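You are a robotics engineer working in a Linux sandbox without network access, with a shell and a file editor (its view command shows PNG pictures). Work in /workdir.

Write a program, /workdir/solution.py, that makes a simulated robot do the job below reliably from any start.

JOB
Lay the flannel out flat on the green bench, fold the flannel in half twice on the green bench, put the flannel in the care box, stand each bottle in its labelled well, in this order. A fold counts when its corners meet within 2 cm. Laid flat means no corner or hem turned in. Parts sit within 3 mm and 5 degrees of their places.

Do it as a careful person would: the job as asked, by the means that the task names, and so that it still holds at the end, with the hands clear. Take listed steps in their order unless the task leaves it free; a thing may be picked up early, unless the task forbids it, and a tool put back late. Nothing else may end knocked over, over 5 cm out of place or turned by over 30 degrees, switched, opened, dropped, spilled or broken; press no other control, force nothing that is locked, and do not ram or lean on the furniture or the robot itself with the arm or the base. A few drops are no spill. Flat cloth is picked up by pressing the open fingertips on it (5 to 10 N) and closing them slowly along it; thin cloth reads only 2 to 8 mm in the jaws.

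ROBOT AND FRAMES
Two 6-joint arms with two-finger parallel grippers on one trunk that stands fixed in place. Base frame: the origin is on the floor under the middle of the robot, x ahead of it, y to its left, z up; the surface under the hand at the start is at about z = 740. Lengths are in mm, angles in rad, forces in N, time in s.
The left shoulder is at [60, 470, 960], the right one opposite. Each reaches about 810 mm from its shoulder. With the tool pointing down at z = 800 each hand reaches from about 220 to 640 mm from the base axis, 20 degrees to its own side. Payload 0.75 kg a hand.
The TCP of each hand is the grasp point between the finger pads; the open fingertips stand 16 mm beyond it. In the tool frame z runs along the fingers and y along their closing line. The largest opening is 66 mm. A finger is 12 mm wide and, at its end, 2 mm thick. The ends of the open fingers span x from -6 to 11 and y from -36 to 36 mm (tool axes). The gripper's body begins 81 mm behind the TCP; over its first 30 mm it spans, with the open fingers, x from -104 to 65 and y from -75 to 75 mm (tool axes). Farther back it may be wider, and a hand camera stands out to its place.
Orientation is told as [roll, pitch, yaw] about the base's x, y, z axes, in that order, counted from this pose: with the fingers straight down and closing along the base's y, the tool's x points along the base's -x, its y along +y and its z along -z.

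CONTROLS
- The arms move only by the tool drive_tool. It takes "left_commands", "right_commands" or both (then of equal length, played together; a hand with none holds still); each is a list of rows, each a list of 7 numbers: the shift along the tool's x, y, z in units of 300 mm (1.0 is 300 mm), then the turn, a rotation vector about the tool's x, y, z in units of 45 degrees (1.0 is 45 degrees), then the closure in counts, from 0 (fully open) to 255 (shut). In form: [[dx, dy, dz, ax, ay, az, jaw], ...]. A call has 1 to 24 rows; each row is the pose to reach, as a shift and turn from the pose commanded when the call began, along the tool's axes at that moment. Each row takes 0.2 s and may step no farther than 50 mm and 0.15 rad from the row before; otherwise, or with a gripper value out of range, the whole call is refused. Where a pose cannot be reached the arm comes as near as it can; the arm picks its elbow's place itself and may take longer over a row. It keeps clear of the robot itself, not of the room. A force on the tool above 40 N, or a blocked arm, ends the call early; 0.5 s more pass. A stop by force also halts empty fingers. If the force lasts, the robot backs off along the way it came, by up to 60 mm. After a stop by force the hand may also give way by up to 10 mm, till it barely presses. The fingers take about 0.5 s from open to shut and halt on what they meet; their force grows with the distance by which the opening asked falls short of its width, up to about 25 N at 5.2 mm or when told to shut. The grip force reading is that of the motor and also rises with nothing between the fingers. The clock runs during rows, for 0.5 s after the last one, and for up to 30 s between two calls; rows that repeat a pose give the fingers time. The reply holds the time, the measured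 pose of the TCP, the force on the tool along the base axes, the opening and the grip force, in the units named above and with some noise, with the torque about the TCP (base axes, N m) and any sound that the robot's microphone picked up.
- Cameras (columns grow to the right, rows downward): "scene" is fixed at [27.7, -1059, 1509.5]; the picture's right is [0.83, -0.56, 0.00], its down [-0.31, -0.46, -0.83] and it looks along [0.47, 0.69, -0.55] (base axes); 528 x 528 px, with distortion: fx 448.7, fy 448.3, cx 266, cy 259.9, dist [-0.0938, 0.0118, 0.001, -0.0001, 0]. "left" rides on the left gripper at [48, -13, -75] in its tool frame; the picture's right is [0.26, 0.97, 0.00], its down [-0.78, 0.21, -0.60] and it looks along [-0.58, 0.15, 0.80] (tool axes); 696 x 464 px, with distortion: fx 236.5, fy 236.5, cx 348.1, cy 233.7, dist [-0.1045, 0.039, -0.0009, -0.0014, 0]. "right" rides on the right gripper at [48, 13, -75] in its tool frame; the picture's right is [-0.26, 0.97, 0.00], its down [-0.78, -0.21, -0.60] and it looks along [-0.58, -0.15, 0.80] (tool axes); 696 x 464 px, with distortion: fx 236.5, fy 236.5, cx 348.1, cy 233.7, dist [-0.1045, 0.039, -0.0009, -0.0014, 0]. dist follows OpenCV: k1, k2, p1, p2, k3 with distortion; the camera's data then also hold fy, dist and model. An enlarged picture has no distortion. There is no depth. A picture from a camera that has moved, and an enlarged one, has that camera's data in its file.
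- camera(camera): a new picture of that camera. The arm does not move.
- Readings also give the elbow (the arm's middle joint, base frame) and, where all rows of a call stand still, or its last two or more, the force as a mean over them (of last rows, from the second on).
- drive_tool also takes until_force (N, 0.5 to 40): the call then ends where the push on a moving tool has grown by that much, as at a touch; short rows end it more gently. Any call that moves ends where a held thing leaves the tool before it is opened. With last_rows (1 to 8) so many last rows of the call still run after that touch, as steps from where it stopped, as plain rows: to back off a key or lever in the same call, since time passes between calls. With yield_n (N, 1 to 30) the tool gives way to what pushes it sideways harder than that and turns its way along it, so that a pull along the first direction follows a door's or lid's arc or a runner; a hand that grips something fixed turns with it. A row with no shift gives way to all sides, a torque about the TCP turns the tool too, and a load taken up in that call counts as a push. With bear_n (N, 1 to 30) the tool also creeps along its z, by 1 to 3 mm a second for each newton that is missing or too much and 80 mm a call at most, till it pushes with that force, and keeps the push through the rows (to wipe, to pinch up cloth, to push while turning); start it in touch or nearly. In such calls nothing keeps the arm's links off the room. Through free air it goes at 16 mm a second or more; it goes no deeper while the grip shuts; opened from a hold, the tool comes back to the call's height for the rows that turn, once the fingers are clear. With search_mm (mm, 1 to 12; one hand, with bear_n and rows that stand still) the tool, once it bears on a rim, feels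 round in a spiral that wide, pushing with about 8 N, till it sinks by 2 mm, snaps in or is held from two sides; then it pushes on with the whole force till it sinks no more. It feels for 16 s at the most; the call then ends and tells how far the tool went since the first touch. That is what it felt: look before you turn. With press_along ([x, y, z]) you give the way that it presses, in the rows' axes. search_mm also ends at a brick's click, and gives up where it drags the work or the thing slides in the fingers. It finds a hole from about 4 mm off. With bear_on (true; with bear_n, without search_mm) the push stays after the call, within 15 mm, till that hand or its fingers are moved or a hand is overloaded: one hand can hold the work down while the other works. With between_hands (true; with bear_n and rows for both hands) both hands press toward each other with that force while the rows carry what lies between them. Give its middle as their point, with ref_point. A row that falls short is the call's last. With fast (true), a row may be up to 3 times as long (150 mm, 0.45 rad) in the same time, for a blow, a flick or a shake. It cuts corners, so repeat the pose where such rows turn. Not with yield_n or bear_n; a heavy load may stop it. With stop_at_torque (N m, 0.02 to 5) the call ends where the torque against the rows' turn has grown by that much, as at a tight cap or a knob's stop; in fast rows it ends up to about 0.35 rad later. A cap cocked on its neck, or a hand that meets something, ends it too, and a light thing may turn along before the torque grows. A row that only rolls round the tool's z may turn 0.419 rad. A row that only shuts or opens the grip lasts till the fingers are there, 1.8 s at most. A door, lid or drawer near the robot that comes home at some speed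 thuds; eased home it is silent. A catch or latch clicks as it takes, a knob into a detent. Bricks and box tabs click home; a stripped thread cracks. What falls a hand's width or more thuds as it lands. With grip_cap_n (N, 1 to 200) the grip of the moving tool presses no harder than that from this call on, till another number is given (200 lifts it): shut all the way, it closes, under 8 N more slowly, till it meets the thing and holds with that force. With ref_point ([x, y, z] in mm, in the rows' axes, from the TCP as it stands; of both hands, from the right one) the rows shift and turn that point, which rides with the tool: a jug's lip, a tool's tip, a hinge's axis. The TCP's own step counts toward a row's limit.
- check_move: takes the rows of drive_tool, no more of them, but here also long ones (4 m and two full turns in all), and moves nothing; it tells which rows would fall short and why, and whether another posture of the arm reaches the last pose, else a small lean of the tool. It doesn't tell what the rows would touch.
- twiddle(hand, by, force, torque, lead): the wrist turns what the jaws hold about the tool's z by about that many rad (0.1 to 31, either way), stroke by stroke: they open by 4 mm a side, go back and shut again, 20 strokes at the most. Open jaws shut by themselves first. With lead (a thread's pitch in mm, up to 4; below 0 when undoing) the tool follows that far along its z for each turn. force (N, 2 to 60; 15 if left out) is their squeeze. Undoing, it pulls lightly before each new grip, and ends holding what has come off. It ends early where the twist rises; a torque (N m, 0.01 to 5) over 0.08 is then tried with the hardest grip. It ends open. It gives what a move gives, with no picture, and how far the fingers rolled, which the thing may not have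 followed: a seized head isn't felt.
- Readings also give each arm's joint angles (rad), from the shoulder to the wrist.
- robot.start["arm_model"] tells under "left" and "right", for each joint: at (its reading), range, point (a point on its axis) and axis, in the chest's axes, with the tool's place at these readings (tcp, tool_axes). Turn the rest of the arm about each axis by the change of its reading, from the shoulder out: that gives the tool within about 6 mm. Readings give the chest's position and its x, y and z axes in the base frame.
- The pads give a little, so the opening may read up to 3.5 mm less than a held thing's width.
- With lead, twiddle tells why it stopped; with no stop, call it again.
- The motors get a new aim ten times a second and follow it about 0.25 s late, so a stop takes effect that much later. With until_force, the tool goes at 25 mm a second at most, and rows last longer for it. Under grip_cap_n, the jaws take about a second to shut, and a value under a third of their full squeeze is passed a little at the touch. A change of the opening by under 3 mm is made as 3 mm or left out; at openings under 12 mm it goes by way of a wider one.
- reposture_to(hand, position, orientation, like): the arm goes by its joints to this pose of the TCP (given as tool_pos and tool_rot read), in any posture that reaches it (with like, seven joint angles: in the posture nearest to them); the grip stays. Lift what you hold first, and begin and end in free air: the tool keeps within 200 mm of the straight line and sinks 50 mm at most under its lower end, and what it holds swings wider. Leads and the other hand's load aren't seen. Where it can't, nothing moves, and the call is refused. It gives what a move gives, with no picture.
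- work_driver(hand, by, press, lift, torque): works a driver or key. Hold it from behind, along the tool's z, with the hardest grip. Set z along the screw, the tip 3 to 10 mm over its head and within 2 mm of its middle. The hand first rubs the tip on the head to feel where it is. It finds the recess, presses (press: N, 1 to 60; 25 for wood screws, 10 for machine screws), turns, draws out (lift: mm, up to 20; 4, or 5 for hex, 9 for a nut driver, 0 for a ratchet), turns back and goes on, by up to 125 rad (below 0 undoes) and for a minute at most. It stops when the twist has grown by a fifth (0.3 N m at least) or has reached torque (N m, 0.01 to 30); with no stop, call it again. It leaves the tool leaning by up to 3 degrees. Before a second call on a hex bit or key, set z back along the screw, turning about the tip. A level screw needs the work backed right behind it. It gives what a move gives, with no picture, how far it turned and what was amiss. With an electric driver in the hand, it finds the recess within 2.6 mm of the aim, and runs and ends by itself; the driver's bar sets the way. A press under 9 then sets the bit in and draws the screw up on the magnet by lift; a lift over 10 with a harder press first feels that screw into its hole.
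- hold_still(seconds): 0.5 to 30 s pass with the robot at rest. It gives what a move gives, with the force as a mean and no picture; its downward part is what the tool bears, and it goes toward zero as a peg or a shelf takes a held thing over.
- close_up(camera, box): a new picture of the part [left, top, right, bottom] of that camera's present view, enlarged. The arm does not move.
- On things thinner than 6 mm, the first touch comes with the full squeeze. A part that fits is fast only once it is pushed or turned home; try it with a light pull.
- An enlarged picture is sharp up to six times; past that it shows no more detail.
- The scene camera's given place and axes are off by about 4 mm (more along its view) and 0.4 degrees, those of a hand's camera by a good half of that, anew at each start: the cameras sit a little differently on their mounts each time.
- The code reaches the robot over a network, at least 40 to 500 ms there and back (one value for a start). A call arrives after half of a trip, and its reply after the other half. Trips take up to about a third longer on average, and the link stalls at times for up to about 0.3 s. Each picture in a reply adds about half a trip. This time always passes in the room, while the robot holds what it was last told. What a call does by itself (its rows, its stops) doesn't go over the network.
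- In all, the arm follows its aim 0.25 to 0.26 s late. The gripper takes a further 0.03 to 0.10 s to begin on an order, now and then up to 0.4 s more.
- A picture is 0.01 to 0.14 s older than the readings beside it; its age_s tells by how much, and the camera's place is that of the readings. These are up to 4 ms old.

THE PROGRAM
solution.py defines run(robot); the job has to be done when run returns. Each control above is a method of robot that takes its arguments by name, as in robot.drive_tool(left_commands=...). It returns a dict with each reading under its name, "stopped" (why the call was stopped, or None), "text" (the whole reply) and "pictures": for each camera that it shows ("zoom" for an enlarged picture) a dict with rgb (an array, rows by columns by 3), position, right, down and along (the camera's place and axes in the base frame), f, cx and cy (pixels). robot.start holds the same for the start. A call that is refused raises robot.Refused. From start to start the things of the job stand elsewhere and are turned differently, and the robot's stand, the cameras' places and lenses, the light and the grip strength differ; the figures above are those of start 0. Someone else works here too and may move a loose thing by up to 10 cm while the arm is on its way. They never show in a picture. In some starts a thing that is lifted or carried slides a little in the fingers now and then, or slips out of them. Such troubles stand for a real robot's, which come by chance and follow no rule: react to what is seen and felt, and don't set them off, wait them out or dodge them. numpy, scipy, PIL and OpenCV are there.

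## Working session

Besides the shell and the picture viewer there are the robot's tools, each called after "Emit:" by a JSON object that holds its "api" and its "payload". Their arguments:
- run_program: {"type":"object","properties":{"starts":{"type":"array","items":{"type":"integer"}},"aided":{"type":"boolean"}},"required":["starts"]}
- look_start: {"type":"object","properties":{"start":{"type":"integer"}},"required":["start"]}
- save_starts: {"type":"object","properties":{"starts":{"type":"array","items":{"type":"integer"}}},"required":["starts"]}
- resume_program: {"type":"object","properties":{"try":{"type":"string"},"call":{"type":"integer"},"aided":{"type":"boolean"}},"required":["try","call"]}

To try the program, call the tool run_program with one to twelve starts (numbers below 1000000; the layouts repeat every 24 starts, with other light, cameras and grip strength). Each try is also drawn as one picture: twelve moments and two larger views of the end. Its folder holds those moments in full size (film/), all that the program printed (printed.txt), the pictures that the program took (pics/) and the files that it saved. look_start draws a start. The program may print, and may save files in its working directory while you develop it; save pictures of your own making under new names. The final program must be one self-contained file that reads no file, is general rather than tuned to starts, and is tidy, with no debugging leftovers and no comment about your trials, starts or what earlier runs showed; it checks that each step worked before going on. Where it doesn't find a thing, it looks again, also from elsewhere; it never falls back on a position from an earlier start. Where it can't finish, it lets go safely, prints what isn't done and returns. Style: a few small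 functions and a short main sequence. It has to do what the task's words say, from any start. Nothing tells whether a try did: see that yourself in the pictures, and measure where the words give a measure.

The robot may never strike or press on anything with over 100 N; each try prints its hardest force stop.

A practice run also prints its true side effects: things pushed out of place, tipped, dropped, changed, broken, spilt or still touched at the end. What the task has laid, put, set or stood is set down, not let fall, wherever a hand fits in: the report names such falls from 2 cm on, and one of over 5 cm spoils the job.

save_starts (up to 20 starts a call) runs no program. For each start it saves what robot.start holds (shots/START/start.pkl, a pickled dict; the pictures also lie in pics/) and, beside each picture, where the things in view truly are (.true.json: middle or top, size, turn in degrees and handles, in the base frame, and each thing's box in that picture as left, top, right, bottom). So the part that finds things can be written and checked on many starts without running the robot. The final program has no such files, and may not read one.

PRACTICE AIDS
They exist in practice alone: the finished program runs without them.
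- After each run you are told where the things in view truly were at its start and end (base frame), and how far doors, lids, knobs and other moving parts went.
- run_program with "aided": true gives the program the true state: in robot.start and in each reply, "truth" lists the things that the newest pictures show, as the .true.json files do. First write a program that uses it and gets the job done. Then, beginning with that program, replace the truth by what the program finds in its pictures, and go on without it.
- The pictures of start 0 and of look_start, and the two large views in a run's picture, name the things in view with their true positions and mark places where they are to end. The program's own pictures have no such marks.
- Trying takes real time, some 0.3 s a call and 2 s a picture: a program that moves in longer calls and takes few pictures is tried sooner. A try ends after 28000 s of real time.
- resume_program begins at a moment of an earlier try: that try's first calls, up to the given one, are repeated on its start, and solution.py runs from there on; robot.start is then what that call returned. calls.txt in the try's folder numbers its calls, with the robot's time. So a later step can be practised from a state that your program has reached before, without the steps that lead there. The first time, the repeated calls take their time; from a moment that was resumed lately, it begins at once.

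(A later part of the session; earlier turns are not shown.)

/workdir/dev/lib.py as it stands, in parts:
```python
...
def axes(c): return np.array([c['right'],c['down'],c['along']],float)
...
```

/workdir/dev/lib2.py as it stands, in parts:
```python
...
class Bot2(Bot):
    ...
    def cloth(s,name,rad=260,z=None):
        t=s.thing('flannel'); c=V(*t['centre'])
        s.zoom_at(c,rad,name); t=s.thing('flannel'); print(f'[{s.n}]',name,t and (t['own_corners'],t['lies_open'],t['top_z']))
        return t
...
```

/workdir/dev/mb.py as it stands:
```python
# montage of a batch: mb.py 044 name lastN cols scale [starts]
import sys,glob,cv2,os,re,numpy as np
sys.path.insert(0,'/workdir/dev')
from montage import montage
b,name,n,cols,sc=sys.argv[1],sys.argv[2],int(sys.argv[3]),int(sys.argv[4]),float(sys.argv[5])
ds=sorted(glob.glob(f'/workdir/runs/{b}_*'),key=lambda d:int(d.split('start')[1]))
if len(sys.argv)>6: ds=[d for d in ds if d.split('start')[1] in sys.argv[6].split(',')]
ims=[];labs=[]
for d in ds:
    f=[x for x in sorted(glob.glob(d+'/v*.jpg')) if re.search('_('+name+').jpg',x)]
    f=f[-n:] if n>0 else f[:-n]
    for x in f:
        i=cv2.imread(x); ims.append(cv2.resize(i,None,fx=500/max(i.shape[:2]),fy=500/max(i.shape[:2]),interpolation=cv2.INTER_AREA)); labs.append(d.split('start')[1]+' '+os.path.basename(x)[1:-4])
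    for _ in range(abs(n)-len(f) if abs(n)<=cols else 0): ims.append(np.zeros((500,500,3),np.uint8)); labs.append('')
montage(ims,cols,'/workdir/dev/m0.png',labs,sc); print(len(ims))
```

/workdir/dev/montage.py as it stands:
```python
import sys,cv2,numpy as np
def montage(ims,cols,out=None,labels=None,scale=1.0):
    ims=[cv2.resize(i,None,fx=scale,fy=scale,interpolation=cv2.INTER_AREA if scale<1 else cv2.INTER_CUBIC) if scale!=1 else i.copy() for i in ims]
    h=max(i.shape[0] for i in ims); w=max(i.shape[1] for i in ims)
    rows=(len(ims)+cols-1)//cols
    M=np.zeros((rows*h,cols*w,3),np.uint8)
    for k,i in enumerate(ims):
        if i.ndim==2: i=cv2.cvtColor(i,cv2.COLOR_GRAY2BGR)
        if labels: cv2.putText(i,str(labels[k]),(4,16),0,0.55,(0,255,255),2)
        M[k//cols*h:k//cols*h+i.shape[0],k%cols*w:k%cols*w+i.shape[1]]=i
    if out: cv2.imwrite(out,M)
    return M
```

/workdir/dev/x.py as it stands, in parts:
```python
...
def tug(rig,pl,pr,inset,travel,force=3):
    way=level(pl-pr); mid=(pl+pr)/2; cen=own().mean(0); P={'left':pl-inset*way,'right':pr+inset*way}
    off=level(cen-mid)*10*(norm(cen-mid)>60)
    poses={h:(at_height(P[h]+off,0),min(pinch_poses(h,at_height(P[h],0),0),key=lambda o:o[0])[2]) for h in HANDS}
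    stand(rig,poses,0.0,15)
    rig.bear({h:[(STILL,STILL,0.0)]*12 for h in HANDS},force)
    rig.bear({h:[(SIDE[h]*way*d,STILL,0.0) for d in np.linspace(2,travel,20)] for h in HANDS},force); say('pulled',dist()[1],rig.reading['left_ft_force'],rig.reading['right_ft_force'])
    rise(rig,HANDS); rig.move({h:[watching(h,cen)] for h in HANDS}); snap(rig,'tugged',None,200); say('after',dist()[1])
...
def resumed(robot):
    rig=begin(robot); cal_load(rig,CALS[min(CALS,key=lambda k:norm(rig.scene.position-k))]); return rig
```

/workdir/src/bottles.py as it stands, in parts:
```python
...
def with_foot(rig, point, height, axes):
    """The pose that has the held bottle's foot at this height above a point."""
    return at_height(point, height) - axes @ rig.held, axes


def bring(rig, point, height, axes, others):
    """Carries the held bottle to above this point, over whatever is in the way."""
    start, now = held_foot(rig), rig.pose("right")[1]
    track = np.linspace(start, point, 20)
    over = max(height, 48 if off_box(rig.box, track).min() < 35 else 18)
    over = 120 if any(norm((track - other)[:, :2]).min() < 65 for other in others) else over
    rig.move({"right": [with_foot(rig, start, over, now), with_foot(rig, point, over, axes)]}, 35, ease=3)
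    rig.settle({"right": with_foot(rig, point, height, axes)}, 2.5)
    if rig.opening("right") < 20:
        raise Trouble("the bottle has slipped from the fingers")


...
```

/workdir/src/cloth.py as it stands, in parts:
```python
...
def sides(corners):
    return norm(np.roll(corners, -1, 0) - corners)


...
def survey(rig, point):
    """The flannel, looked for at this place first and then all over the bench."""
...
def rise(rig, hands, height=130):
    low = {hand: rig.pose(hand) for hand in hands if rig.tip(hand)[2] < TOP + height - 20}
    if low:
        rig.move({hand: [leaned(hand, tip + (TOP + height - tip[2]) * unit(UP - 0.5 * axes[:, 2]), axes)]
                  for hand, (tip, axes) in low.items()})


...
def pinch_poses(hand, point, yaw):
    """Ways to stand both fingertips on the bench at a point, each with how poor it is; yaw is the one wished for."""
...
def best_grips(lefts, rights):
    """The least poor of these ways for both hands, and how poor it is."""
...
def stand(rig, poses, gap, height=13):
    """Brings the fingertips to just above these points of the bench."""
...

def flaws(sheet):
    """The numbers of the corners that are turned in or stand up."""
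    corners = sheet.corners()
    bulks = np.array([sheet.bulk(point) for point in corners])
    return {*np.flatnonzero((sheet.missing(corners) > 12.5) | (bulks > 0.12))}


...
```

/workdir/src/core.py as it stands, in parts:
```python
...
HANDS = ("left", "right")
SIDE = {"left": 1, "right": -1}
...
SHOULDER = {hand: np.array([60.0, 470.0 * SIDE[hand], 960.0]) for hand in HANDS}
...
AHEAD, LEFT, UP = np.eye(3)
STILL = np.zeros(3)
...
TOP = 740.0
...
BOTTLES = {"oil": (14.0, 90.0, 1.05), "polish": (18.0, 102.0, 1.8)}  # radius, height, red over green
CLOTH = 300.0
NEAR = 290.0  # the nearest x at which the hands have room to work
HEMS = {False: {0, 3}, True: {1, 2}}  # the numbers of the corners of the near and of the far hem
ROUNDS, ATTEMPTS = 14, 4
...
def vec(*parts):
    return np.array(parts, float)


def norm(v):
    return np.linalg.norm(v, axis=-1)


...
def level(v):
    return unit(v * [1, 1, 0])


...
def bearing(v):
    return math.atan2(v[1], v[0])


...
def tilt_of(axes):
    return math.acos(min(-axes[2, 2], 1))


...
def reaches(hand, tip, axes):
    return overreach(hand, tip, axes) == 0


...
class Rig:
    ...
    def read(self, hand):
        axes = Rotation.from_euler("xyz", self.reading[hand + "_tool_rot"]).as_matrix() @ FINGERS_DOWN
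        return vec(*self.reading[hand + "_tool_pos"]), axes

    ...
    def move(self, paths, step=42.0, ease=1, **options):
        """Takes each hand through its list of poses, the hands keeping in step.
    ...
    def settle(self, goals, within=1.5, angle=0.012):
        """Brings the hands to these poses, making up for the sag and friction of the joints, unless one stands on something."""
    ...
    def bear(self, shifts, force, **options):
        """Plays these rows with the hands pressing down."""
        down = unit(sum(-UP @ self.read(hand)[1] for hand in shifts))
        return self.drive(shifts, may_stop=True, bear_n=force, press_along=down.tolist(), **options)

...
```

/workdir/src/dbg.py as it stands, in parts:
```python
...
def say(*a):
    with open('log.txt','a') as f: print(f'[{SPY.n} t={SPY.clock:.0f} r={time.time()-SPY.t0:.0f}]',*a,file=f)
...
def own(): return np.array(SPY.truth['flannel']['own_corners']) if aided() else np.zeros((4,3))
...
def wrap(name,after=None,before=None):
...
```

```bash
cd /workdir; cat src/dbg.py dev/w3.py dev/g47.py; cat b.sh x.sh f.sh r.sh s.sh l.sh
```

```text
# ================= development aids
import pickle, time, traceback, re
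np.set_printoptions(precision=1, suppress=True, linewidth=220, legacy='1.25')
X,Y,Z0=AHEAD,LEFT,STILL
class Spy:
    def __init__(s, robot):
        s.r=robot; s.start=robot.start; s.Refused=robot.Refused; s.n=0; s.truth={}; s.t0=time.time(); s.clock=0; s.note(robot.start)
    def note(s, r):
        s.last=r
        for t in r.get('truth') or []:
            s.truth.setdefault(t['name'],{}).update(t)
        if 'clock' in r: s.clock=r['clock']
    def __getattr__(s, name):
        f=getattr(s.r,name)
        def call(**k):
            r=f(**k); s.n+=1; s.note(r)
            for h in HANDS:
                j=r.get(h+'_joint angles')
                if j and name=='drive_tool' and h+'_commands' in k and (abs(j[4])>1.9 or abs(j[5])<.12 or j[5]<0 or abs(j[6])>2.8): say('WRIST',h,j,r[h+'_tool_pos'])
            if name=='reposture_to': say('REPOSTURE',k['hand'],r[k['hand']+'_joint angles'])
            if r.get('stopped'): say('STOP', r['stopped'][:130])
            if name=='drive_tool':
                t=' | '.join(l for l in r['text'].split('\n') if not re.match(r'^(clock|left_|right_|chest)',l) and l.strip())
                if not r.get('stopped') and re.search('short|near|reach|limit|thud|sound|slid|slip|felt|sank',t): say('TEXT',t[:260])
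            return r
        return call
SPY=RIG=None
def say(*a):
    with open('log.txt','a') as f: print(f'[{SPY.n} t={SPY.clock:.0f} r={time.time()-SPY.t0:.0f}]',*a,file=f)
def dump(view,name):
    im=view.rgb if hasattr(view,'rgb') else view
    cv2.imwrite(f'v{SPY.n:03d}_{name}.jpg',np.clip(im,0,255).astype(np.uint8)[...,::-1],[1,92])
def keep(name,*things):
    def small(t):
        if isinstance(t,View):
            t=copy.copy(t); t.rgb=np.clip(t.rgb,0,255).astype(np.uint8); return dict(t.__dict__)
        if isinstance(t,(list,tuple)): return [small(u) for u in t]
        return t
    pickle.dump([small(things),copy.deepcopy(SPY.truth)],open(f'k{SPY.n:03d}_{name}.pkl','wb'))
def aided(): return 'flannel' in SPY.truth
def own(): return np.array(SPY.truth['flannel']['own_corners']) if aided() else np.zeros((4,3))
def told():
    t=SPY.truth.get('flannel'); return f"{np.array(t['own_corners']).astype(int).tolist()} open {t['lies_open']} top {t['top_z']}" if t else ''
def meet():
    c=own(); return np.sort(norm(c[:,None]-c)[np.triu_indices(4,1)]).round().astype(int).tolist()
def snap(rig,name,point=None,radius=260):
    if point is None: point=vec(*SPY.truth['flannel']['centre']) if aided() else vec(430,80,760)
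    v=rig.look_at(point,radius); dump(v,name); say(name,told(),meet()); return v
def gaps(rig): return [rig.opening(h) for h in HANDS]
def state(rig,h,tag):
    r=rig.reading; say(tag,h,'tip',rig.tip(h),'tilt %.0f'%np.degrees(tilt_of(rig.pose(h)[1])),'gap',r[h+'_finger_gap'],'F',r[h+'_ft_force'])
def cal_text(rig): return 'CAL='+repr(dict(error={k:np.round(v,5).tolist() for k,v in rig.error.items()},bench=np.round(rig.bench,2).tolist(),box=np.round(rig.box,4).tolist()))
def cal_load(rig,c):
    rig.error={k:np.array(v) for k,v in c['error'].items()}; rig.bench=np.array(c['bench']); rig.box=np.array(c['box'])
def begin(robot):
    global SPY,RIG
    SPY=Spy(robot); RIG=Rig(SPY); return RIG
def setup(robot):
    rig=begin(robot); park(rig); find_bench(rig)
    for h in HANDS: calibrate(rig,h)
    say(cal_text(rig)); return rig
def wrap(name,after=None,before=None):
    f=globals().get(name)
    if f is None: return
    def g(*a,**k):
        if before: before(*a,**k)
        r=f(*a,**k)
        if after: after(r,*a,**k)
        return r
    globals()[name]=g
_ti=Trouble.__init__
def _t(s,*a): _ti(s,*a); say('TROUBLE',*a)
Trouble.__init__=_t
_si=Sheet.__init__
def _s(s,rig,views,*a,**k): s.views=views; _si(s,rig,views,*a,**k)
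Sheet.__init__=_s
def plan_view(sheet,half=230):
    "rectified views side by side with the outline"
    g=grid(sheet.middle,half,1,1); out=[]
    best=max(sheet.views,key=lambda v:is_orange(v.from_above(g),v.gain).mean()-2*(v.from_above(g).max(-1)<45).mean()+.03*(v.camera=='scene'))
    im=np.clip(best.from_above(g),0,255).astype(np.uint8)[::-1,::-1].copy()
    px=lambda p:(int(half-(p[1]-sheet.middle[1])),int(half-(p[0]-sheet.middle[0])))
    for p in sheet.outline[::3]: cv2.circle(im,px(p),0,(255,255,255))
    for p in own(): cv2.circle(im,px(p),4,(0,0,255),1)
    return im,px
def _survey(s,rig,*a):
    keep('survey',s.views,rig.bench); c=s.corners()
    say('survey area %.0f'%s.area,'sides',sides(c).round(),'miss',s.missing(c).round(),'bulk',[round(s.bulk(p),2) for p in c],told())
    im,px=plan_view(s)
    for p,o,sc in s.tips(): cv2.putText(im,'%.1f'%sc,px(p+o*14+Y*12),0,.45,(255,255,0),1)
    dump(im,'survey')
wrap('survey',_survey)
_pair=lambda r,s,*a,**k: say('pair',r and [(t[0][:2].round().tolist(),'true' if norm((own()-t[0])[:,:2]).min()<14 else 'no','deep' if t[2].any() else 'end',round(tilt_of(t[3]),2),'c%d'%norm((own()-t[0])[:,:2]).argmin()) for t in r.values()])
wrap('choose_pair',_pair); wrap('hem_pair',_pair)
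wrap('pinch',lambda r,rig,poses,gap,*a: say('pinch',r,gap,[(h[0],p[0][:2].round().tolist(),rig.opening(h),'d',int(norm((own()-p[0])[:,:2]).min())) for h,p in poses.items()]))
wrap('stretch',lambda r,rig,p: say('stretched to',int(span(rig)),gaps(rig),rig.reading['left_ft_force'],rig.reading['right_ft_force']),lambda rig,p: say('stretch from',int(span(rig))))
wrap('put_down',None,lambda rig: say('put_down',gaps(rig)))
wrap('trail',None,lambda rig,h: say('trail',h)); wrap('fetch',None,lambda rig,s,st: say('fetch',s.middle,st))
wrap('draw_near',lambda r,rig,s: r is s or say('drawn'))
wrap('lay',None,lambda rig,s,turn_over: say('lay flip' if turn_over else 'lay'))
wrap('sweep',None,lambda rig,c,w: say('mend',c))
def tb(name): return np.array(SPY.truth.get(name+' bottle',{}).get('centre',[0,0,0]))
def _fb(r,view,name,guess,whole=True):
    say('fit',name,'err',(r[0]-tb(name))[:2],'moved',(r[0]-guess)[:2],'contrast %.2f'%r[1],whole)
    if r[1]<.55:
        u=view.project(r[0]+10*UP).astype(int); x,y=np.clip(u[0]-150,0,396),np.clip(u[1]-150,0,164); im=view.rgb.copy()
        for p in view.project(np.array([r[0]+BOTTLES[name][0]*toward(a) for a in np.arange(0,6.28,.3)])): cv2.circle(im,tuple(p.round().astype(int)),0,(0,255,255))
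        dump(im[y:y+300,x:x+300],'held')
wrap('fit_bottle',_fb)
wrap('find_bottles',lambda r,rig,n: say('bottles',{k:(v[:2].round().tolist(),int(norm((v-tb(k))[:2]))) for k,v in r.items()}))
wrap('find_box',lambda r,rig: say('box',np.round(rig.box[:2],1),round(rig.box[2],3),SPY.truth.get('care box',{}).get('top')))
def _fw(r,view,box,name):
    say('well',name,((r[0]-at_height(box,0))@turn(UP*box[2])),'clear %.2f'%r[1])
    im=view.from_above(grid(r[0],60,.4,STRIP))[::-1,::-1].copy(); cv2.circle(im,(150,150),int((BOTTLES[name][0]+.8)/.4),(255,0,0),1); dump(im,'well')
wrap('find_well',_fw)
wrap('pick',lambda r,rig,n,*a: say('picked',n,'held',rig.held,'tilt %.2f'%tilt_of(rig.gripped),'gap',rig.opening('right')))
wrap('lower',lambda r,rig,p,f,a: say('lowered to %.1f'%r,'off',(held_foot(rig)-p)[:2],rig.reading['right_ft_force']))
wrap('seated',lambda r,rig: say('seated',list(r)))

def _snap(name,radius=200): return lambda r,rig,*a: (snap(rig,name,None,radius),say('gaps',gaps(rig)))
wrap('first_fold',_snap('fold1')); wrap('second_fold',_snap('fold2',130)); wrap('turn_round',_snap('turned',130)); wrap('put_in_box',_snap('boxed',150))
wrap('clamp',lambda r,rig,h,*a: say('clamp',h,rig.opening(h)))
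wrap('take_end',_snap('end_taken'))
wrap('unevenness',lambda r,stack,size:(say('neat',r,sides(stack.corners())-np.tile(size,2)/2,meet()),keep('neat',stack.views,RIG.bench,RIG.box,size),dump(stack.views[-1],'neat')))
wrap('flatten',lambda r,rig: snap(rig,'FLAT'))
wrap('take_fold',_snap('taken',130))
wrap('get_bearings',lambda r,rig: say(cal_text(rig)))
LIMIT=1650
class Abort(Exception): pass
def _lim(*a,**k):
    if time.time()-SPY.t0>LIMIT: raise Abort()
wrap('survey',None,_lim)
def _cl(rig,h,*a):
    if a==(2.5,): v=rig.look(h); u=v.project(rig.tip(h)).astype(int); dump(v.rgb[max(u[1]-170,0):u[1]+130,max(u[0]-200,0):u[0]+200],'in')
wrap('clamp',None,_cl)
def run(robot):
    rig=begin(robot); get_bearings(rig)
    try: put_away(rig); say('AWAY',meet())
    except (Trouble,Abort): pass
    try: place_bottles(rig); say('BOTTLES')
    except Trouble: pass
    park(rig); snap(rig,'end',on_box(rig.box,vec(0,-20,30)),190)
def dist():
    c=own(); c=c[np.argsort([bearing(p-c.mean(0)) for p in c])]
    return c, f"right/far/left/near {sides(c).round()} diag {norm(c[:2]-c[2:]).round()} z {c[:,2]-740}"
def tug(rig,pl,pr,inset,travel,force=3):
    way=level(pl-pr); mid=(pl+pr)/2; cen=own().mean(0); P={'left':pl-inset*way,'right':pr+inset*way}
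    off=level(cen-mid)*10*(norm(cen-mid)>60)
    poses={h:(at_height(P[h]+off,0),min(pinch_poses(h,at_height(P[h],0),0),key=lambda o:o[0])[2]) for h in HANDS}
    stand(rig,poses,0.0,15)
    rig.bear({h:[(STILL,STILL,0.0)]*12 for h in HANDS},force)
    rig.bear({h:[(SIDE[h]*way*d,STILL,0.0) for d in np.linspace(2,travel,20)] for h in HANDS},force); say('pulled',dist()[1],rig.reading['left_ft_force'],rig.reading['right_ft_force'])
    rise(rig,HANDS); rig.move({h:[watching(h,cen)] for h in HANDS}); snap(rig,'tugged',None,200); say('after',dist()[1])
def run(robot):
    rig=resumed(robot); snap(rig,'start',None,200); say(dist()[1])
    for a,b in ((2,1),(3,0),(2,0),(3,1)):
        c=dist()[0]; tug(rig,c[a],c[b],45,65)
#!/bin/bash
cd /workdir; cat src/core.py $(for f in "${@:1:$#-1}"; do echo src/$f.py; done) src/dbg.py dev/${@: -1}.py > solution.py; python3 -m py_compile solution.py
#!/bin/bash
# ./x.sh gN first-batch-number
cd /workdir; (cat dev/gl.py dev/$1.py; python3 dev/cal.py ${2:-067}) > dev/x.py; ./b.sh $(cat dev/parts) x
#!/bin/bash
# the final program
cd /workdir; cat src/core.py src/cloth.py src/bottles.py src/fold.py src/main.py > solution.py; python3 -m py_compile solution.py
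#!/bin/bash
# show newest run's log and make its montage
cd /workdir; d=$(ls -d runs/* | tail -1); date +%T; echo $d; grep -v -E 'CAL=|fit ' $d/log.txt | cut -c1-${3:-230}; python3 dev/mv.py "$d/v*.jpg" ${1:-4} ${2:-0.7}
#!/bin/bash
# one line per start of a batch
cd /workdir; date +%T
for d in $(ls -dv runs/$1_*); do echo "${d#*start}: $(grep -E 'survey area|\] (lay|drawn|mend|trail|fetch|FLAT|TROUBLE|REPOST|put_down)' $d/log.txt | sed -E 's/.*open 0?([0-9.]+) .*/\1/; s/.*lay flip/F/; s/.*\] lay/L/; s/.*mend.*/m/; s/.*drawn.*/d/; s/.*trail.*/t/; s/.*fetch.*/f/; s/.*FLAT/FLAT/; s/.*TROUBLE.*/!/; s/.*REPOST.*/R/; s/.*put_down.*/p/' | tr '\n' ' ')"; done
#!/bin/bash
# logs of a batch: ./l.sh 044 'pattern' width
cd /workdir; date +%T; for d in $(ls -dv runs/$1_*); do echo "== $d"; grep -E "${2:-.}" $d/log.txt | grep -v CAL= | cut -c1-${3:-220}; done
```

```bash
cd /workdir; cat dev/fe.py; for b in 082 087 094; do echo == $b; python3 dev/fe.py $b; done; ./s.sh 094
```

```text
import sys,glob,re,ast,numpy as np
for d in sorted(sum((glob.glob(f'/workdir/runs/{b}_*') for b in sys.argv[1:]),[])):
    o=[]
    for l in open(d+'/log.txt'):
        m=re.search(r'\] (FLAT|fold1|end_taken|fold2|boxed) (\[\[.*\]\])',l)
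        if not m: continue
        c=np.array(ast.literal_eval(m[2]))
        if m[1]=='FLAT' or not o and m[1]!='FLAT':
            e=c-c.mean(0); idx=np.argsort(np.arctan2(e[:,1],e[:,0])) if m[1]=='FLAT' else None  # NR FR FL NL
            if idx is None: break
            q=c[idx]; o.append('\n   flat '+str(np.linalg.norm(np.roll(q,-1,0)-q,axis=1).round().astype(int).tolist())); continue
        q=c[idx][:,:2]
        if m[1] in('fold1','end_taken'): o.append(f"{m[1][:5]} R{(q[1]-q[0]).tolist()} L{(q[2]-q[3]).tolist()}")
        else: o.append(f"{m[1]} {(q-q[:2].mean(0)).round().astype(int).tolist()} ={np.linalg.norm(c[:,None]-c,axis=-1).max():.0f}")
    if o: print(d[-11:],*o)
== 082
082_start29 
   flat [309, 295, 310, 290] fold1 R[6, -4] L[5, 0] end_t R[6, -2] L[2, 1] fold2 [[-3, 0], [3, 0], [-1, 0], [7, 16]] =19 boxed [[2, 6], [-2, -6], [-2, -34], [-6, -48]] =56
082_start30 
   flat [286, 309, 292, 310] fold1 R[5, 1] L[-1, 1] end_t R[6, 1] L[-1, -13] fold2 [[-3, -2], [3, 2], [-9, 16], [6, 218]] =220
082_start31 
   flat [301, 291, 303, 283] fold1 R[-3, 6] L[10, -2]
082_start33 
   flat [281, 313, 280, 311] fold1 R[-5, -7] L[7, -7] end_t R[-5, -6] L[28, -14] fold2 [[2, 2], [-2, -2], [-11, 24], [-63, 212]] =224
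082_start34 
   flat [312, 288, 315, 286] fold1 R[5, 4] L[2, -4] end_t R[4, 5] L[7, 1] fold2 [[-1, -2], [1, 2], [-12, -7], [-15, 0]] =16 boxed [[0, 0], [0, 0], [11, 4], [8, -11]] =16
082_start35 
   flat [299, 286, 312, 293] fold1 R[4, 4] L[3, -3]
082_start36 
   flat [302, 294, 308, 292] fold1 R[6, -6] L[2, -4]
082_start37 
   flat [306, 279, 308, 290] fold1 R[8, 4] L[6, 0]
082_start40 
   flat [289, 312, 278, 313] fold1 R[11, 5] L[0, -1]
082_start41 
   flat [308, 291, 309, 294] fold1 R[1, -2] L[0, -6] end_t R[0, 0] L[12, 2] fold2 [[0, 0], [0, 0], [-8, -14], [-20, 80]] =95 boxed [[2, 4], [-2, -4], [4, 8], [4, 4]] =13
082_start42 
   flat [307, 290, 314, 296] fold1 R[2, 3] L[6, -2]
== 087
087_start30 
   flat [307, 277, 300, 289] fold1 R[3, 3] L[-10, -15] end_t R[1, 4] L[-3, -27] fold2 [[0, -1], [0, 1], [-23, 11], [-2, 10]] =26
087_start31 
   flat [290, 309, 288, 311] fold1 R[161, 72] L[9, 77] end_t R[186, 80] L[-2, 49] fold2 [[-98, -28], [98, 28], [54, 42], [46, 103]] =203
087_start33 
   flat [312, 290, 311, 292] fold1 R[4, 0] L[1, -7] end_t R[4, 0] L[2, -5] fold2 [[-2, 0], [2, 0], [-2, 2], [2, 6]] =9
087_start35 
   flat [283, 306, 292, 312] fold1 R[7, 5] L[-2, 0] end_t R[5, 5] L[3, -5] fold2 [[-2, -2], [2, 2], [-14, -4], [-9, 2]] =18
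087_start36 
   flat [311, 289, 312, 286] fold1 R[5, 0] L[0, -6]
087_start39 
   flat [287, 299, 295, 314] fold1 R[17, 12] L[4, 7] end_t R[18, 12] L[9, 6] fold2 [[-10, -5], [10, 5], [0, -20], [-1, -5]] =27
087_start43 
   flat [306, 286, 314, 294] fold1 R[252, 88] L[3, 101] end_t R[217, 113] L[-17, 60] fold2 [[-112, -36], [112, 36], [60, 82], [52, 138]] =241
087_start45 
   flat [303, 291, 304, 279] fold1 R[7, -2] L[-1, 0] end_t R[6, -1] L[1, -3] fold2 [[-2, 1], [2, -1], [-6, 0], [2, 7]] =11
== 094
094_start49 
   flat [291, 310, 281, 287] fold1 R[28, 6] L[0, 10] end_t R[24, 8] L[-1, 7] fold2 [[-14, -4], [14, 4], [-2, 6], [3, 24]] =37 boxed [[15, 6], [-15, -6], [0, -11], [-8, -34]] =46
094_start51 
   flat [299, 264, 307, 288] fold1 R[16, 31] L[0, 0] end_t R[15, 30] L[-3, 2] fold2 [[-7, -14], [7, 14], [-24, 8], [13, 10]] =38 boxed [[7, 13], [-7, -13], [15, -12], [-14, -19]] =38
094_start55 
   flat [308, 296, 314, 290] fold1 R[5, -3] L[7, 2] end_t R[5, -2] L[5, 2] fold2 [[-2, 0], [2, 0], [-4, -2], [-2, 6]] =11 boxed [[0, -1], [0, 1], [-2, 0], [-4, -11]] =15
094_start56 
   flat [313, 292, 311, 292] fold1 R[2, 0] L[7, -2] end_t R[2, 2] L[5, -1] fold2 [[-1, -1], [1, 1], [2, -8], [-53, 76]] =100
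094_start58 
   flat [313, 282, 306, 294] fold1 R[8, -3] L[2, -17] end_t R[6, -1] L[-2, -15] fold2 [[-2, 1], [2, -1], [-16, 13], [-8, 3]] =28 boxed [[0, -2], [0, 2], [14, -4], [8, -6]] =21
094_start63 
   flat [289, 307, 260, 306] fold1 R[6, 11] L[1, 4] end_t R[5, 10] L[6, 3] fold2 [[-2, -5], [2, 5], [-59, 25], [-38, 14]] =64 boxed [[0, 4], [0, -4], [52, -24], [20, -10]] =59
094_start65 
   flat [305, 293, 311, 280] fold1 R[2, -1] L[2, -6] end_t R[2, -1] L[13, -2] fold2 [[-2, 0], [2, 0], [-6, -6], [-1, 2]] =9 boxed [[2, -1], [-2, 1], [-2, 3], [-2, -4]] =12
094_start68 
   flat [299, 286, 308, 291] fold1 R[17, 13] L[6, 13] end_t R[14, 15] L[-1, 13] fold2 [[-12, -6], [12, 6], [4, -22], [8, -2]] =30
094_start70 
   flat [280, 309, 294, 304] fold1 R[12, -1] L[-1, -2] end_t R[10, -1] L[0, -3] fold2 [[-4, 0], [4, 0], [-20, 14], [10, 16]] =32 boxed [[2, -1], [-2, 1], [-2, -19], [-11, -34]] =36
00:16:16
49: .28 L .53 L .96 m .96 .96 ! p t .2 L .76 L .91 L .98 m .97 .89 d L .92 F .95 m .95 L .98 m .98 L .97 m .96 L 
51: .24 L .5 L .98 m .98 L .96 m m m .97 L .96 F .83 m .83 L .95 m m m .96 .96 ! p t .23 L .5 L .93 L .93 L 
55: .26 f .31 L .51 L .98 .98 ! 
56: .24 f .27 L .44 L .91 L .93 m m .94 L .98 .98 ! p ! .26 L .33 f .39 L .58 L .48 L .89 L .93 L 
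57: ! ! ! ! 
58: .24 f .27 L .54 L .93 L .95 m m .95 L .99 .99 
62: .23 f .25 L .51 f t .5 L .51 L .94 m .93 L .95 m m .96 L .94 m .95 F .89 L .99 m .99 L .97 m m ! p ! .97 m .97 L .98 m .97 L .98 m .98 F .82 L .93 L 
63: .2 f .23 L .47 f .52 L .95 L .96 m .96 .96 ! 
65: .22 f .25 L .51 L .96 .96 
66: .25 f .6 L .64 f t .44 L .85 L .88 L .92 .83 d L .91 .78 d L .9 L .9 .79 d L .9 L .91 .81 d L .87 L .91 .8 d L ! p ! .86 L .87 .82 d L 
68: .3 L .52 L .93 L .93 L .93 L .9 L .91 L .9 L .93 L .9 L .94 L .93 L .97 .97 ! p ! .27 L .32 ! p 
70: .25 f .27 L .97 .97 
```

```bash
cd /workdir; grep -n -E "bottles|picked|lowered|fit|STOP|TEXT|TROUBLE" runs/094_start55/log.txt | head -30 | cut -c1-200; cat dev/gl.py dev/lv.py dev/parts
```

```text
2:[61 t=76 r=66] bottles {'oil': ([607.0, -190.0], 6), 'polish': ([610.0, -277.0], 5)}
3:[63 t=79 r=68] fit oil err [ 3.3 -4.3] moved [-0.9  1.2] contrast 0.90 True
4:[65 t=80 r=69] fit oil err [ 3.4 -4.1] moved [0.1 0.2] contrast 0.94 True
5:[71 t=87 r=75] fit oil err [ 4.5 -3.7] moved [0.1 1.4] contrast 0.98 False
6:[71 t=87 r=75] picked oil held [10.3  0.2 33.3] tilt 0.28 gap 26.4
7:[78 t=97 r=82] lowered to 5.9 off [1.6 1.7] [-10.8, -0.2, 10.8]
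8:[98 t=118 r=105] bottles {'oil': ([598.0, -448.0], 4), 'polish': ([631.0, -325.0], 18)}
54:[285 t=479 r=784] bottles {'oil': ([598.0, -448.0], 4), 'polish': ([628.0, -328.0], 13)}
56:[290 t=484 r=789] fit oil err [ 3.4 -1.6] moved [-0.8 -1.1] contrast 0.95 True
57:[292 t=485 r=790] fit oil err [ 3.7 -2. ] moved [ 0.3 -0.4] contrast 0.98 True
58:[297 t=492 r=794] fit oil err [ 3.6 -1.9] moved [-0.   0.1] contrast 0.83 False
59:[297 t=492 r=794] picked oil held [-0.8  0.2 36.8] tilt 0.00 gap 26.4
61:[309 t=504 r=803] lowered to 19.0 off [0.1 0.5] [-0.7, -0.8, 10.2]
63:[329 t=524 r=818] lowered to 0.3 off [-1.5 -0.1] [-5.7, -1.1, 2.8]
67:[353 t=545 r=839] bottles {}
68:[353 t=545 r=839] TROUBLE not every bottle is seen standing in its well
def hview(rig,h,p,name):
    "close oblique look by a hand, cropped round p"
    t,a=reaching(h,at_height(p,0),0,.35); rig.gap[h]=OPEN
    rig.move({h:[(at_height(p,0)+95*unit(UP-a[:,2])-25*level(p-SHOULDER[h]),a)]}); v=rig.look(h); u=v.project(p).astype(int)
    x,y=np.clip(u[0]-90,0,516),np.clip(u[1]-90,0,284); dump(v.rgb[y:y+180,x:x+180],name); say(name,told())
def best_axes(h,p,yaw):
    return min([o for y in (yaw,yaw+math.pi,yaw-math.pi) for o in pinch_poses(h,p,y)],key=lambda o:o[0])[2]
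# load kept surveys
import sys,pickle,glob,types,numpy as np,cv2,os
sys.path.insert(0,'/workdir/dev')
src=''.join(open(f'/workdir/src/{p}.py').read() for p in ('core','cloth','bottles','fold'))
exec(src,globals())
from montage import montage
np.set_printoptions(precision=2,suppress=True,linewidth=200,legacy='1.25')
def load(f):
    (vs,bench),truth=pickle.load(open(f,'rb'))
    views=[]
    for d in vs:
        v=View.__new__(View); v.__dict__.update(d); v.rgb=v.rgb.astype(np.float32); v.rgb[...,0]=np.where(v.rgb[...,0]>GLARE*v.gain[0]-1,v.rgb.max(-1),v.rgb[...,0]); views.append(v)
    c=None
    try: c=eval([l for l in open(os.path.dirname(f)+'/log.txt') if 'CAL=' in l][0].split('CAL=')[1])
    except Exception: pass
    rig=types.SimpleNamespace(bench=bench,box=np.array(c['box']) if c else np.r_[bench+[-130,-264],0])
    return rig,views,truth
import json
def cal_of(run): return eval([l for l in open(run+'/log.txt') if 'CAL=' in l][0].split('CAL=')[1])
def pic(run,n):
    "a program's picture, placed"
    f=glob.glob(f'{run}/pics/{n:03d}_*.json')[0]; cam=f.split('_')[-1][:-5]; d=json.load(open(f)); d['rgb']=cv2.imread(f[:-4]+'png')[...,::-1]
    v=View(d,np.ones(3)); c=cal_of(run); ks=sorted(glob.glob(run+'/k*_survey.pkl'))
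    if cam=='zoom':
        cam='scene' if norm(v.position-json.load(open(glob.glob(run+'/pics/*scene.json')[0]))['position'])<5 else 'left' if v.position[1]>-50 else 'right'
    v.camera=cam; e=np.array(c['error'][cam])
    if cam!='scene':
        k=[u for u in load(ks[0])[1] if u.camera==cam][0]; tt,ta=true_pose(k.lines,*k.tool,e)
        R=(ta@turn(e[15:18])).T@k.axes.T; m=(k.position-tt)@ta-e[12:15]
        ax=v.axes.T@R.T; v.tool=(v.position-ax@m,ax); v.lines=joint_lines(cam,*v.tool)
    return placed(v,e)
cloth bottles fold main
```

```bash
cd /workdir; ls runs/094_start55/pics | grep png | sed -n 22,36p; sed -n 60,84p runs/094_start55/calls.txt | cut -c1-200; ls runs/094_start55 | head -50; cat runs/094_start55/printed.txt | head
```

```text
061_right.png
065_right.png
068_right.png
070_zoom.png
072_right.png
073_zoom.png
076_right.png
078_right.png
085_right.png
099_right.png
100_zoom.png
102_right.png
103_zoom.png
106_right.png
107_zoom.png
60 75.8 s camera
61 76.1 s close_up
62 78.7 s drive_tool
63 79.0 s camera
64 80.2 s drive_tool
65 80.4 s camera
66 81.5 s drive_tool
67 82.4 s drive_tool
68 83.7 s drive_tool
69 84.6 s drive_tool
70 87.3 s drive_tool
71 87.5 s camera
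72 91.2 s drive_tool
73 92.5 s drive_tool
74 93.5 s drive_tool
75 94.6 s drive_tool
76 95.5 s drive_tool
77 96.5 s drive_tool
78 97.4 s drive_tool
79 100.0 s drive_tool
80 101.9 s drive_tool
81 104.0 s drive_tool
82 104.2 s camera
83 104.5 s close_up
84 106.4 s drive_tool
calls.txt
film
film.png
k102_survey.pkl
k115_survey.pkl
k151_survey.pkl
k180_survey.pkl
k231_neat.pkl
k269_neat.pkl
log.txt
pics
printed.txt
solution.py
v102_survey.jpg
v115_survey.jpg
v151_survey.jpg
v180_survey.jpg
v181_FLAT.jpg
v196_fold1.jpg
v215_end_taken.jpg
v227_fold2.jpg
v231_neat.jpg
v242_turned.jpg
v257_in.jpg
v261_taken.jpg
v266_boxed.jpg
v269_neat.jpg
v288_well.jpg
v300_well.jpg
v313_well.jpg
v335_well.jpg
v355_end.jpg
```

```bash
cd /workdir; ls runs/094_start55/pics | grep png | head -40 | tr '\n' ' '; python3 - <<'E'
import cv2,glob,numpy as np
fs=sorted(glob.glob('runs/094_start55/pics/*.png'))
sel=[f for f in fs if 23<=int(f.split('/')[-1][:3])<=32]
ims=[cv2.resize(cv2.imread(f),(464,309)) for f in sel[:9]]
for f,i in zip(sel,ims): cv2.putText(i,f.split('/')[-1],(5,15),0,.5,(255,255,0))
while len(ims)%3: ims.append(ims[0]*0)
cv2.imwrite('dev/m0.png',np.vstack([np.hstack(ims[k:k+3]) for k in range(0,len(ims),3)]))
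E
```

```text
000_left.png 000_right.png 000_scene.png 001_scene.png 003_scene.png 004_zoom.png 005_zoom.png 008_left.png 012_left.png 015_left.png 019_left.png 023_left.png 026_left.png 030_left.png 034_left.png 039_right.png 042_right.png 046_right.png 050_right.png 053_right.png 057_right.png 061_right.png 065_right.png 068_right.png 070_zoom.png 072_right.png 073_zoom.png 076_right.png 078_right.png 085_right.png 099_right.png 100_zoom.png 102_right.png 103_zoom.png 106_right.png 107_zoom.png 109_left.png 110_zoom.png 113_right.png 114_zoom.png 
```

View /workdir/dev/m0.png

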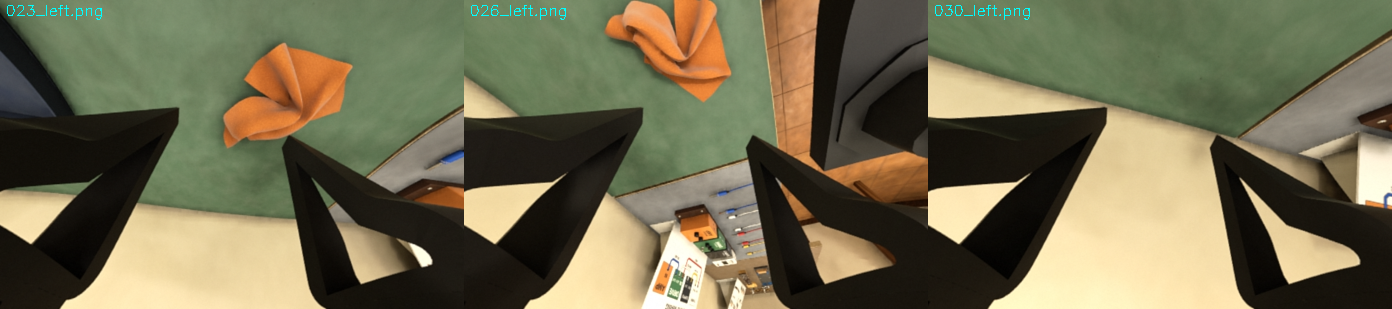

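```bash
cd /workdir; python3 - <<'E'
import cv2,glob,numpy as np
fs=sorted(glob.glob('runs/094_start55/pics/*.png'))
sel=[f for f in fs if 73<=int(f.split('/')[-1][:3])<=103]
ims=[cv2.resize(cv2.imread(f),(464,309)) for f in sel[:9]]
for f,i in zip(sel,ims): cv2.putText(i,f.split('/')[-1],(5,15),0,.5,(255,255,0))
while len(ims)%3: ims.append(ims[0]*0)
cv2.imwrite('dev/m0.png',np.vstack([np.hstack(ims[k:k+3]) for k in range(0,len(ims),3)]))
E
```

```text
(no output)
```

View /workdir/dev/m0.png

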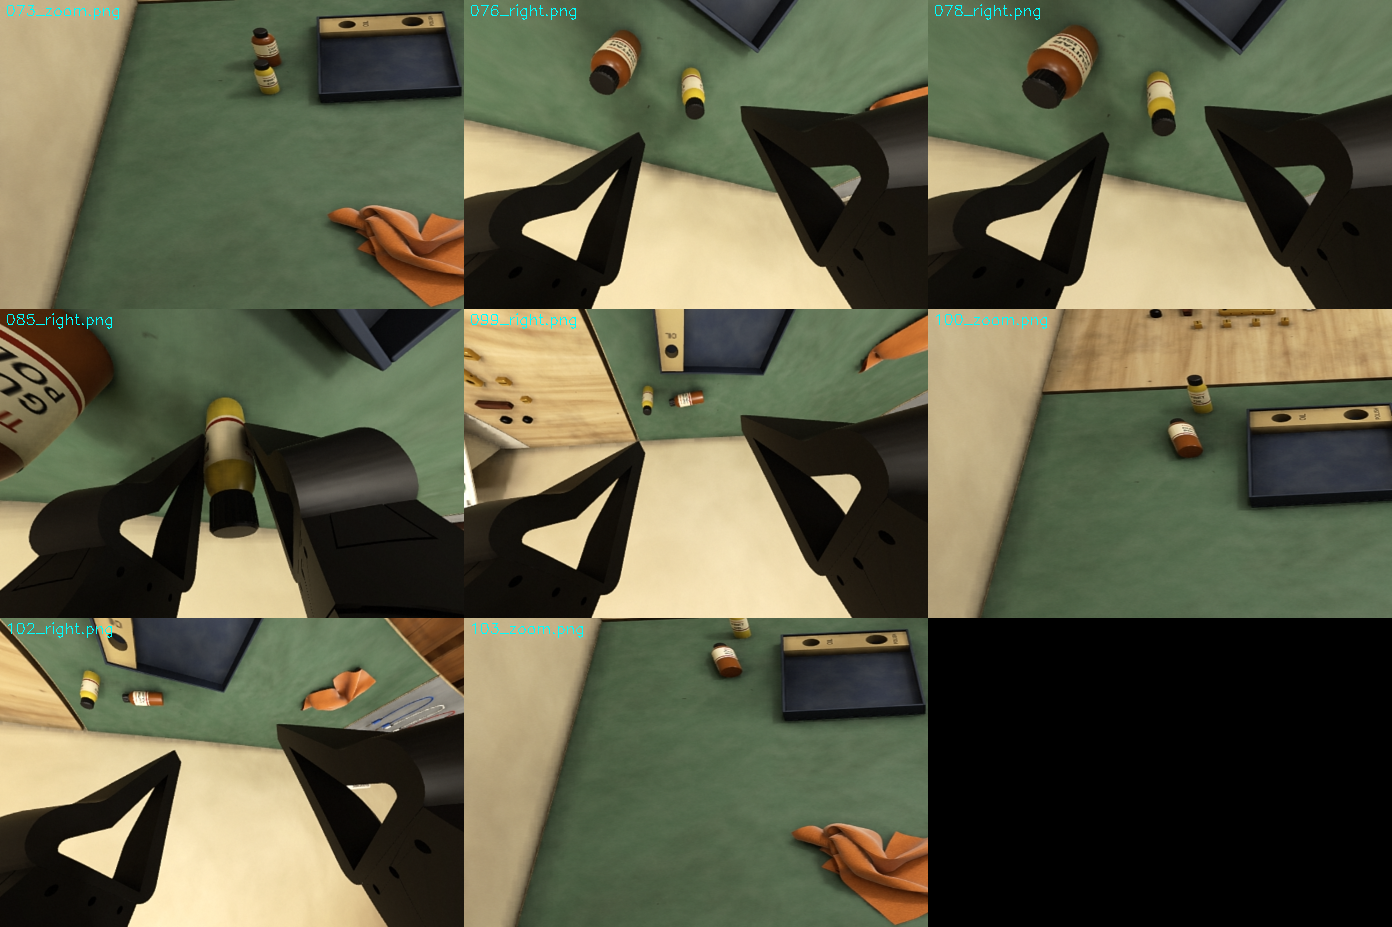

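```bash
cd /workdir; grep -E "survey|pair|lay|stretched" runs/094_start68/log.txt | sed -E 's/\[\[.*\]\]//' | head -24 | cut -c1-170; python3 dev/mb.py 094 'survey' +8 4 0.8 68
```

```text
[95 t=98 r=88] survey area 26748 sides [125. 242. 196. 176.] miss [27. 11. 11. 55.] bulk [0.0, 0.14, 0.01, 0.0]  open 0.3 top 801.0
[95 t=98 r=88] pair [([465.0, 270.0], 'true', 'end', 0.0, 'c3'), ([388.0, 51.0], 'true', 'end', 0.65, 'c1')]
[106 t=119 r=130] lay
[125 t=139 r=171] stretched to 377 [2.2, 2.2] [11.5, -8.2, 1.2] [10.1, 7.1, 0.8]
[135 t=159 r=209] survey area 47428 sides [252. 445. 297.  65.] miss [ 1. 22. 24.  3.] bulk [0.0, 0.04, 0.0, 0.0]  open 0.52 top 765.0
[135 t=159 r=209] pair [([604.0, 224.0], 'true', 'end', 0.25, 'c3'), ([403.0, 33.0], 'true', 'end', 0.45, 'c2')]
[149 t=188 r=254] lay
[153 t=195 r=267] stretched to 237 [2.2, 1.9] [13.7, -11.3, 4.5] [14.3, 9.9, 5.1]
[161 t=212 r=298] survey area 85907 sides [295. 291. 293. 287.] miss [3. 4. 4. 3.] bulk [0.01, 0.02, 0.02, 0.02]  open 0.93 top 752.0
[161 t=212 r=298] pair [([577.0, 147.0], 'true', 'end', 0.3, 'c0'), ([559.0, -153.0], 'true', 'end', 0.2, 'c1')]
[172 t=234 r=337] lay
[177 t=242 r=359] stretched to 224 [3.7, 3.7] [13.4, -12.1, 4.4] [13.3, 10.1, 3.8]
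[187 t=262 r=419] survey area 86303 sides [300. 293. 281. 296.] miss [ 5. 12.  5.  4.] bulk [0.0, 0.03, 0.06, 0.02]  open 0.93 top 757.0
[187 t=262 r=420] pair [([348.0, 138.0], 'true', 'end', 0.0, 'c3'), ([351.0, -153.0], 'true', 'end', 0.0, 'c2')]
[197 t=283 r=459] lay
[202 t=290 r=479] stretched to 233 [1.9, 1.9] [13.0, -10.1, 3.8] [13.4, 9.9, 4.3]
[210 t=307 r=518] survey area 85475 sides [292. 296. 291. 284.] miss [1. 5. 1. 2.] bulk [0.01, 0.0, 0.0, 0.04]  open 0.93 top 753.0
[210 t=307 r=518] pair [([577.0, 144.0], 'true', 'end', 0.35, 'c0'), ([565.0, -153.0], 'true', 'end', 0.25, 'c1')]
[224 t=331 r=551] lay
[228 t=338 r=565] stretched to 215 [2.2, 2.5] [14.5, -10.6, 4.6] [13.9, 10.6, 4.1]
[238 t=359 r=601] survey area 83390 sides [294. 293. 265. 297.] miss [2. 6. 4. 2.] bulk [0.0, 0.0, 0.04, 0.02]  open 0.9 top 756.0
[238 t=359 r=601] pair [([339.0, 149.0], 'true', 'end', 0.0, 'c3'), ([333.0, -145.0], 'true', 'end', 0.0, 'c2')]
[248 t=379 r=634] lay
[252 t=386 r=645] stretched to 218 [1.9, 2.2] [13.7, -11.2, 4.8] [14.4, 11.2, 4.4]
8
```

View /workdir/dev/m0.png

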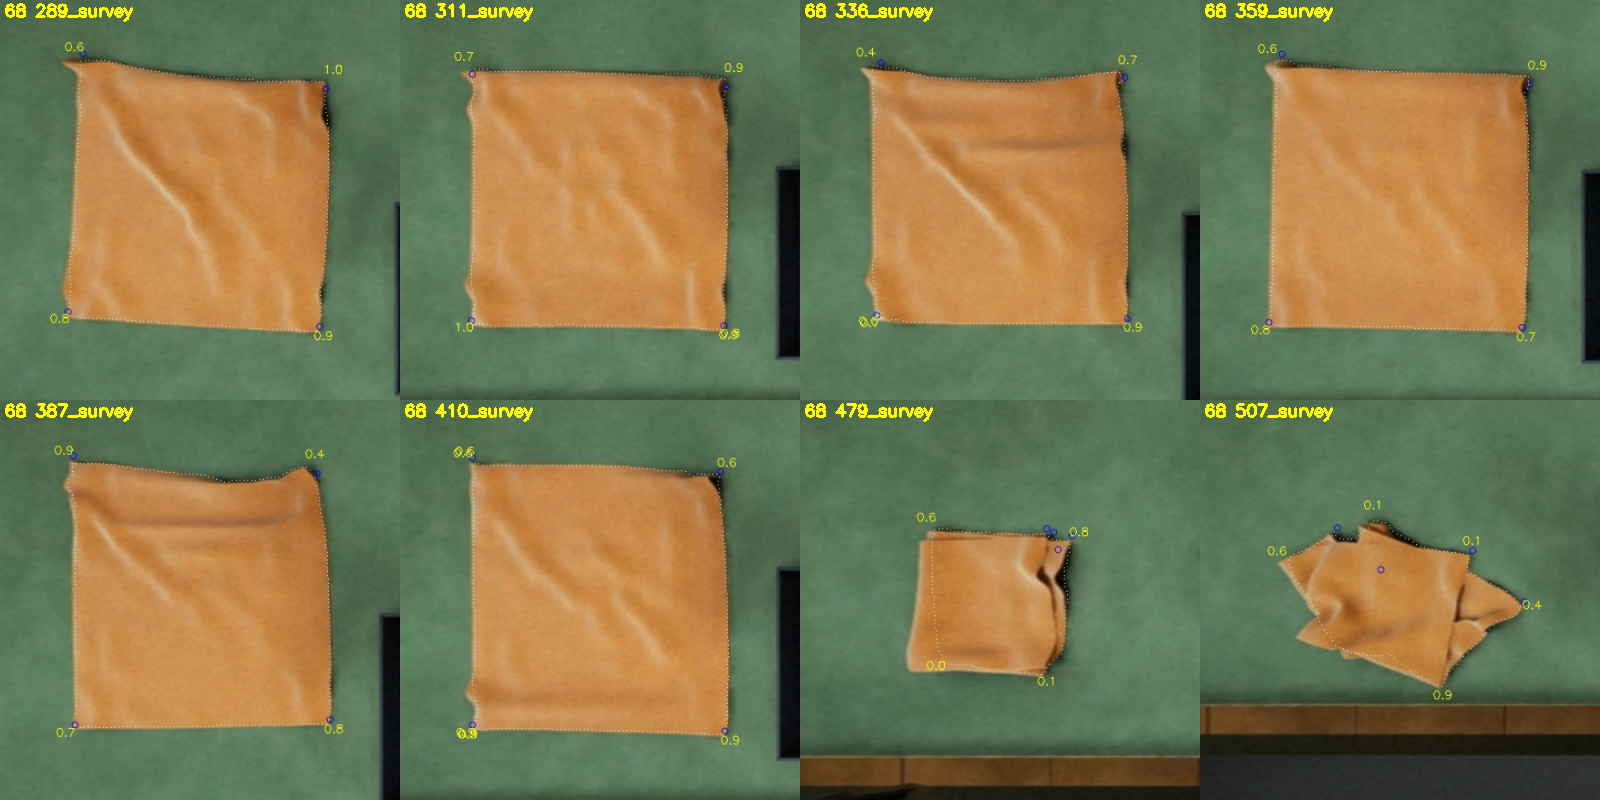

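```bash
cd /workdir; cat dev/cal.py; python3 - <<'E'
import re
p='src/cloth.py'; s=open(p).read()
s=s.replace('''def flaws(sheet):''','''def tug(rig, sheet, side):
    """Both hands press on the cloth along one of its sides, as near to it as they reach, and slide apart to its ends."""
    corners = sheet.corners()[[side, side - 3]]
    way = level(corners[0] - corners[1])
    for inset in range(14, 120, 12):
        for sign in (1, -1):
            ends = dict(zip(HANDS, corners[::sign] - inset * np.cross(UP, way)))
            options = [[(cost, cover, axes) for cost, cover, axes in pinch_poses(hand, end, bearing(end - SHOULDER[hand]))
                        if reaches(hand, end - SIDE[hand] * sign * STROKE * way, axes)] for hand, end in ends.items()]
            if axes := best_grips(*options)[1]:
                ways = {hand: SIDE[hand] * sign * way for hand in HANDS}
                stand(rig, {hand: (ends[hand] - STROKE * ways[hand], axes[hand]) for hand in HANDS}, 0.0, 15)
                rig.bear({hand: [(STILL, STILL, 0.0)] * 12 for hand in HANDS}, 3)
                rig.bear({hand: [(along * ways[hand], STILL, 0.0) for along in np.linspace(2, STROKE + 6, 18)]
                          for hand in HANDS}, 3)
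                return rise(rig, HANDS)


def flaws(sheet):''')
open(p,'w').write(s)
p='src/core.py'; s=open(p).read()
s=s.replace('''CLOTH = 300.0
''','''CLOTH = 300.0
STROKE = 55.0  # how far a smoothing hand slides
''')
open(p,'w').write(s)
p='src/bottles.py'; s=open(p).read()
s=s.replace('''    over = 120 if any(norm((track - other)[:, :2]).min() < 65 for other in others) else over
    rig.move({"right": [with_foot(rig, start, over, now), with_foot(rig, point, over, axes)]}, 35, ease=3)
''','''    if any(norm((track - other)[:, :2]).min() < 75 for other in others):
        over, start = 145, start - 20 * level(start - SHOULDER["right"])
        rig.settle({"right": with_foot(rig, start, over, now)}, 6, 0.1)
    rig.move({"right": [with_foot(rig, start, over, now), with_foot(rig, point, over, axes)]}, 35, ease=3)
''')
open(p,'w').write(s)
E
cat > dev/g48.py <<'E'
def dist():
    c=own(); c=c[np.argsort([bearing(p-c.mean(0)) for p in c])]
    return f"right/far/left/near {sides(c).round()} diag {norm(c[:2]-c[2:]).round()} z {c[:,2]-740}"
wrap('stand',None,lambda rig,poses,*a: say('stand',[(h,p[0][:2].round(),round(tilt_of(p[1]),2)) for h,p in poses.items()]))
def run(robot):
    rig=resumed(robot); sheet=survey(rig,vec(450,0,TOP)); say(dist())
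    for side in (0,2,1,3):
        tug(rig,sheet,side); sheet=survey(rig,sheet.middle); say(side,dist())
E
./x.sh g48 094
```

```text
import sys,glob,json,os
out={}
for d in sorted(glob.glob('/workdir/runs/*')):
    try:
        l=[x for x in open(d+'/log.txt') if 'CAL=' in x][0]
        f=sorted(glob.glob(d+'/pics/*scene.json'))[0]
    except Exception: continue
    if int(os.path.basename(d)[:3])<int(sys.argv[1][-3:]) : continue
    out[tuple(round(x) for x in json.load(open(f))['position'])]=eval(l.split('CAL=')[1])
print('CALS=',repr(out))
print("""def resumed(robot):
    rig=begin(robot); cal_load(rig,CALS[min(CALS,key=lambda k:norm(rig.scene.position-k))]); return rig""")
```

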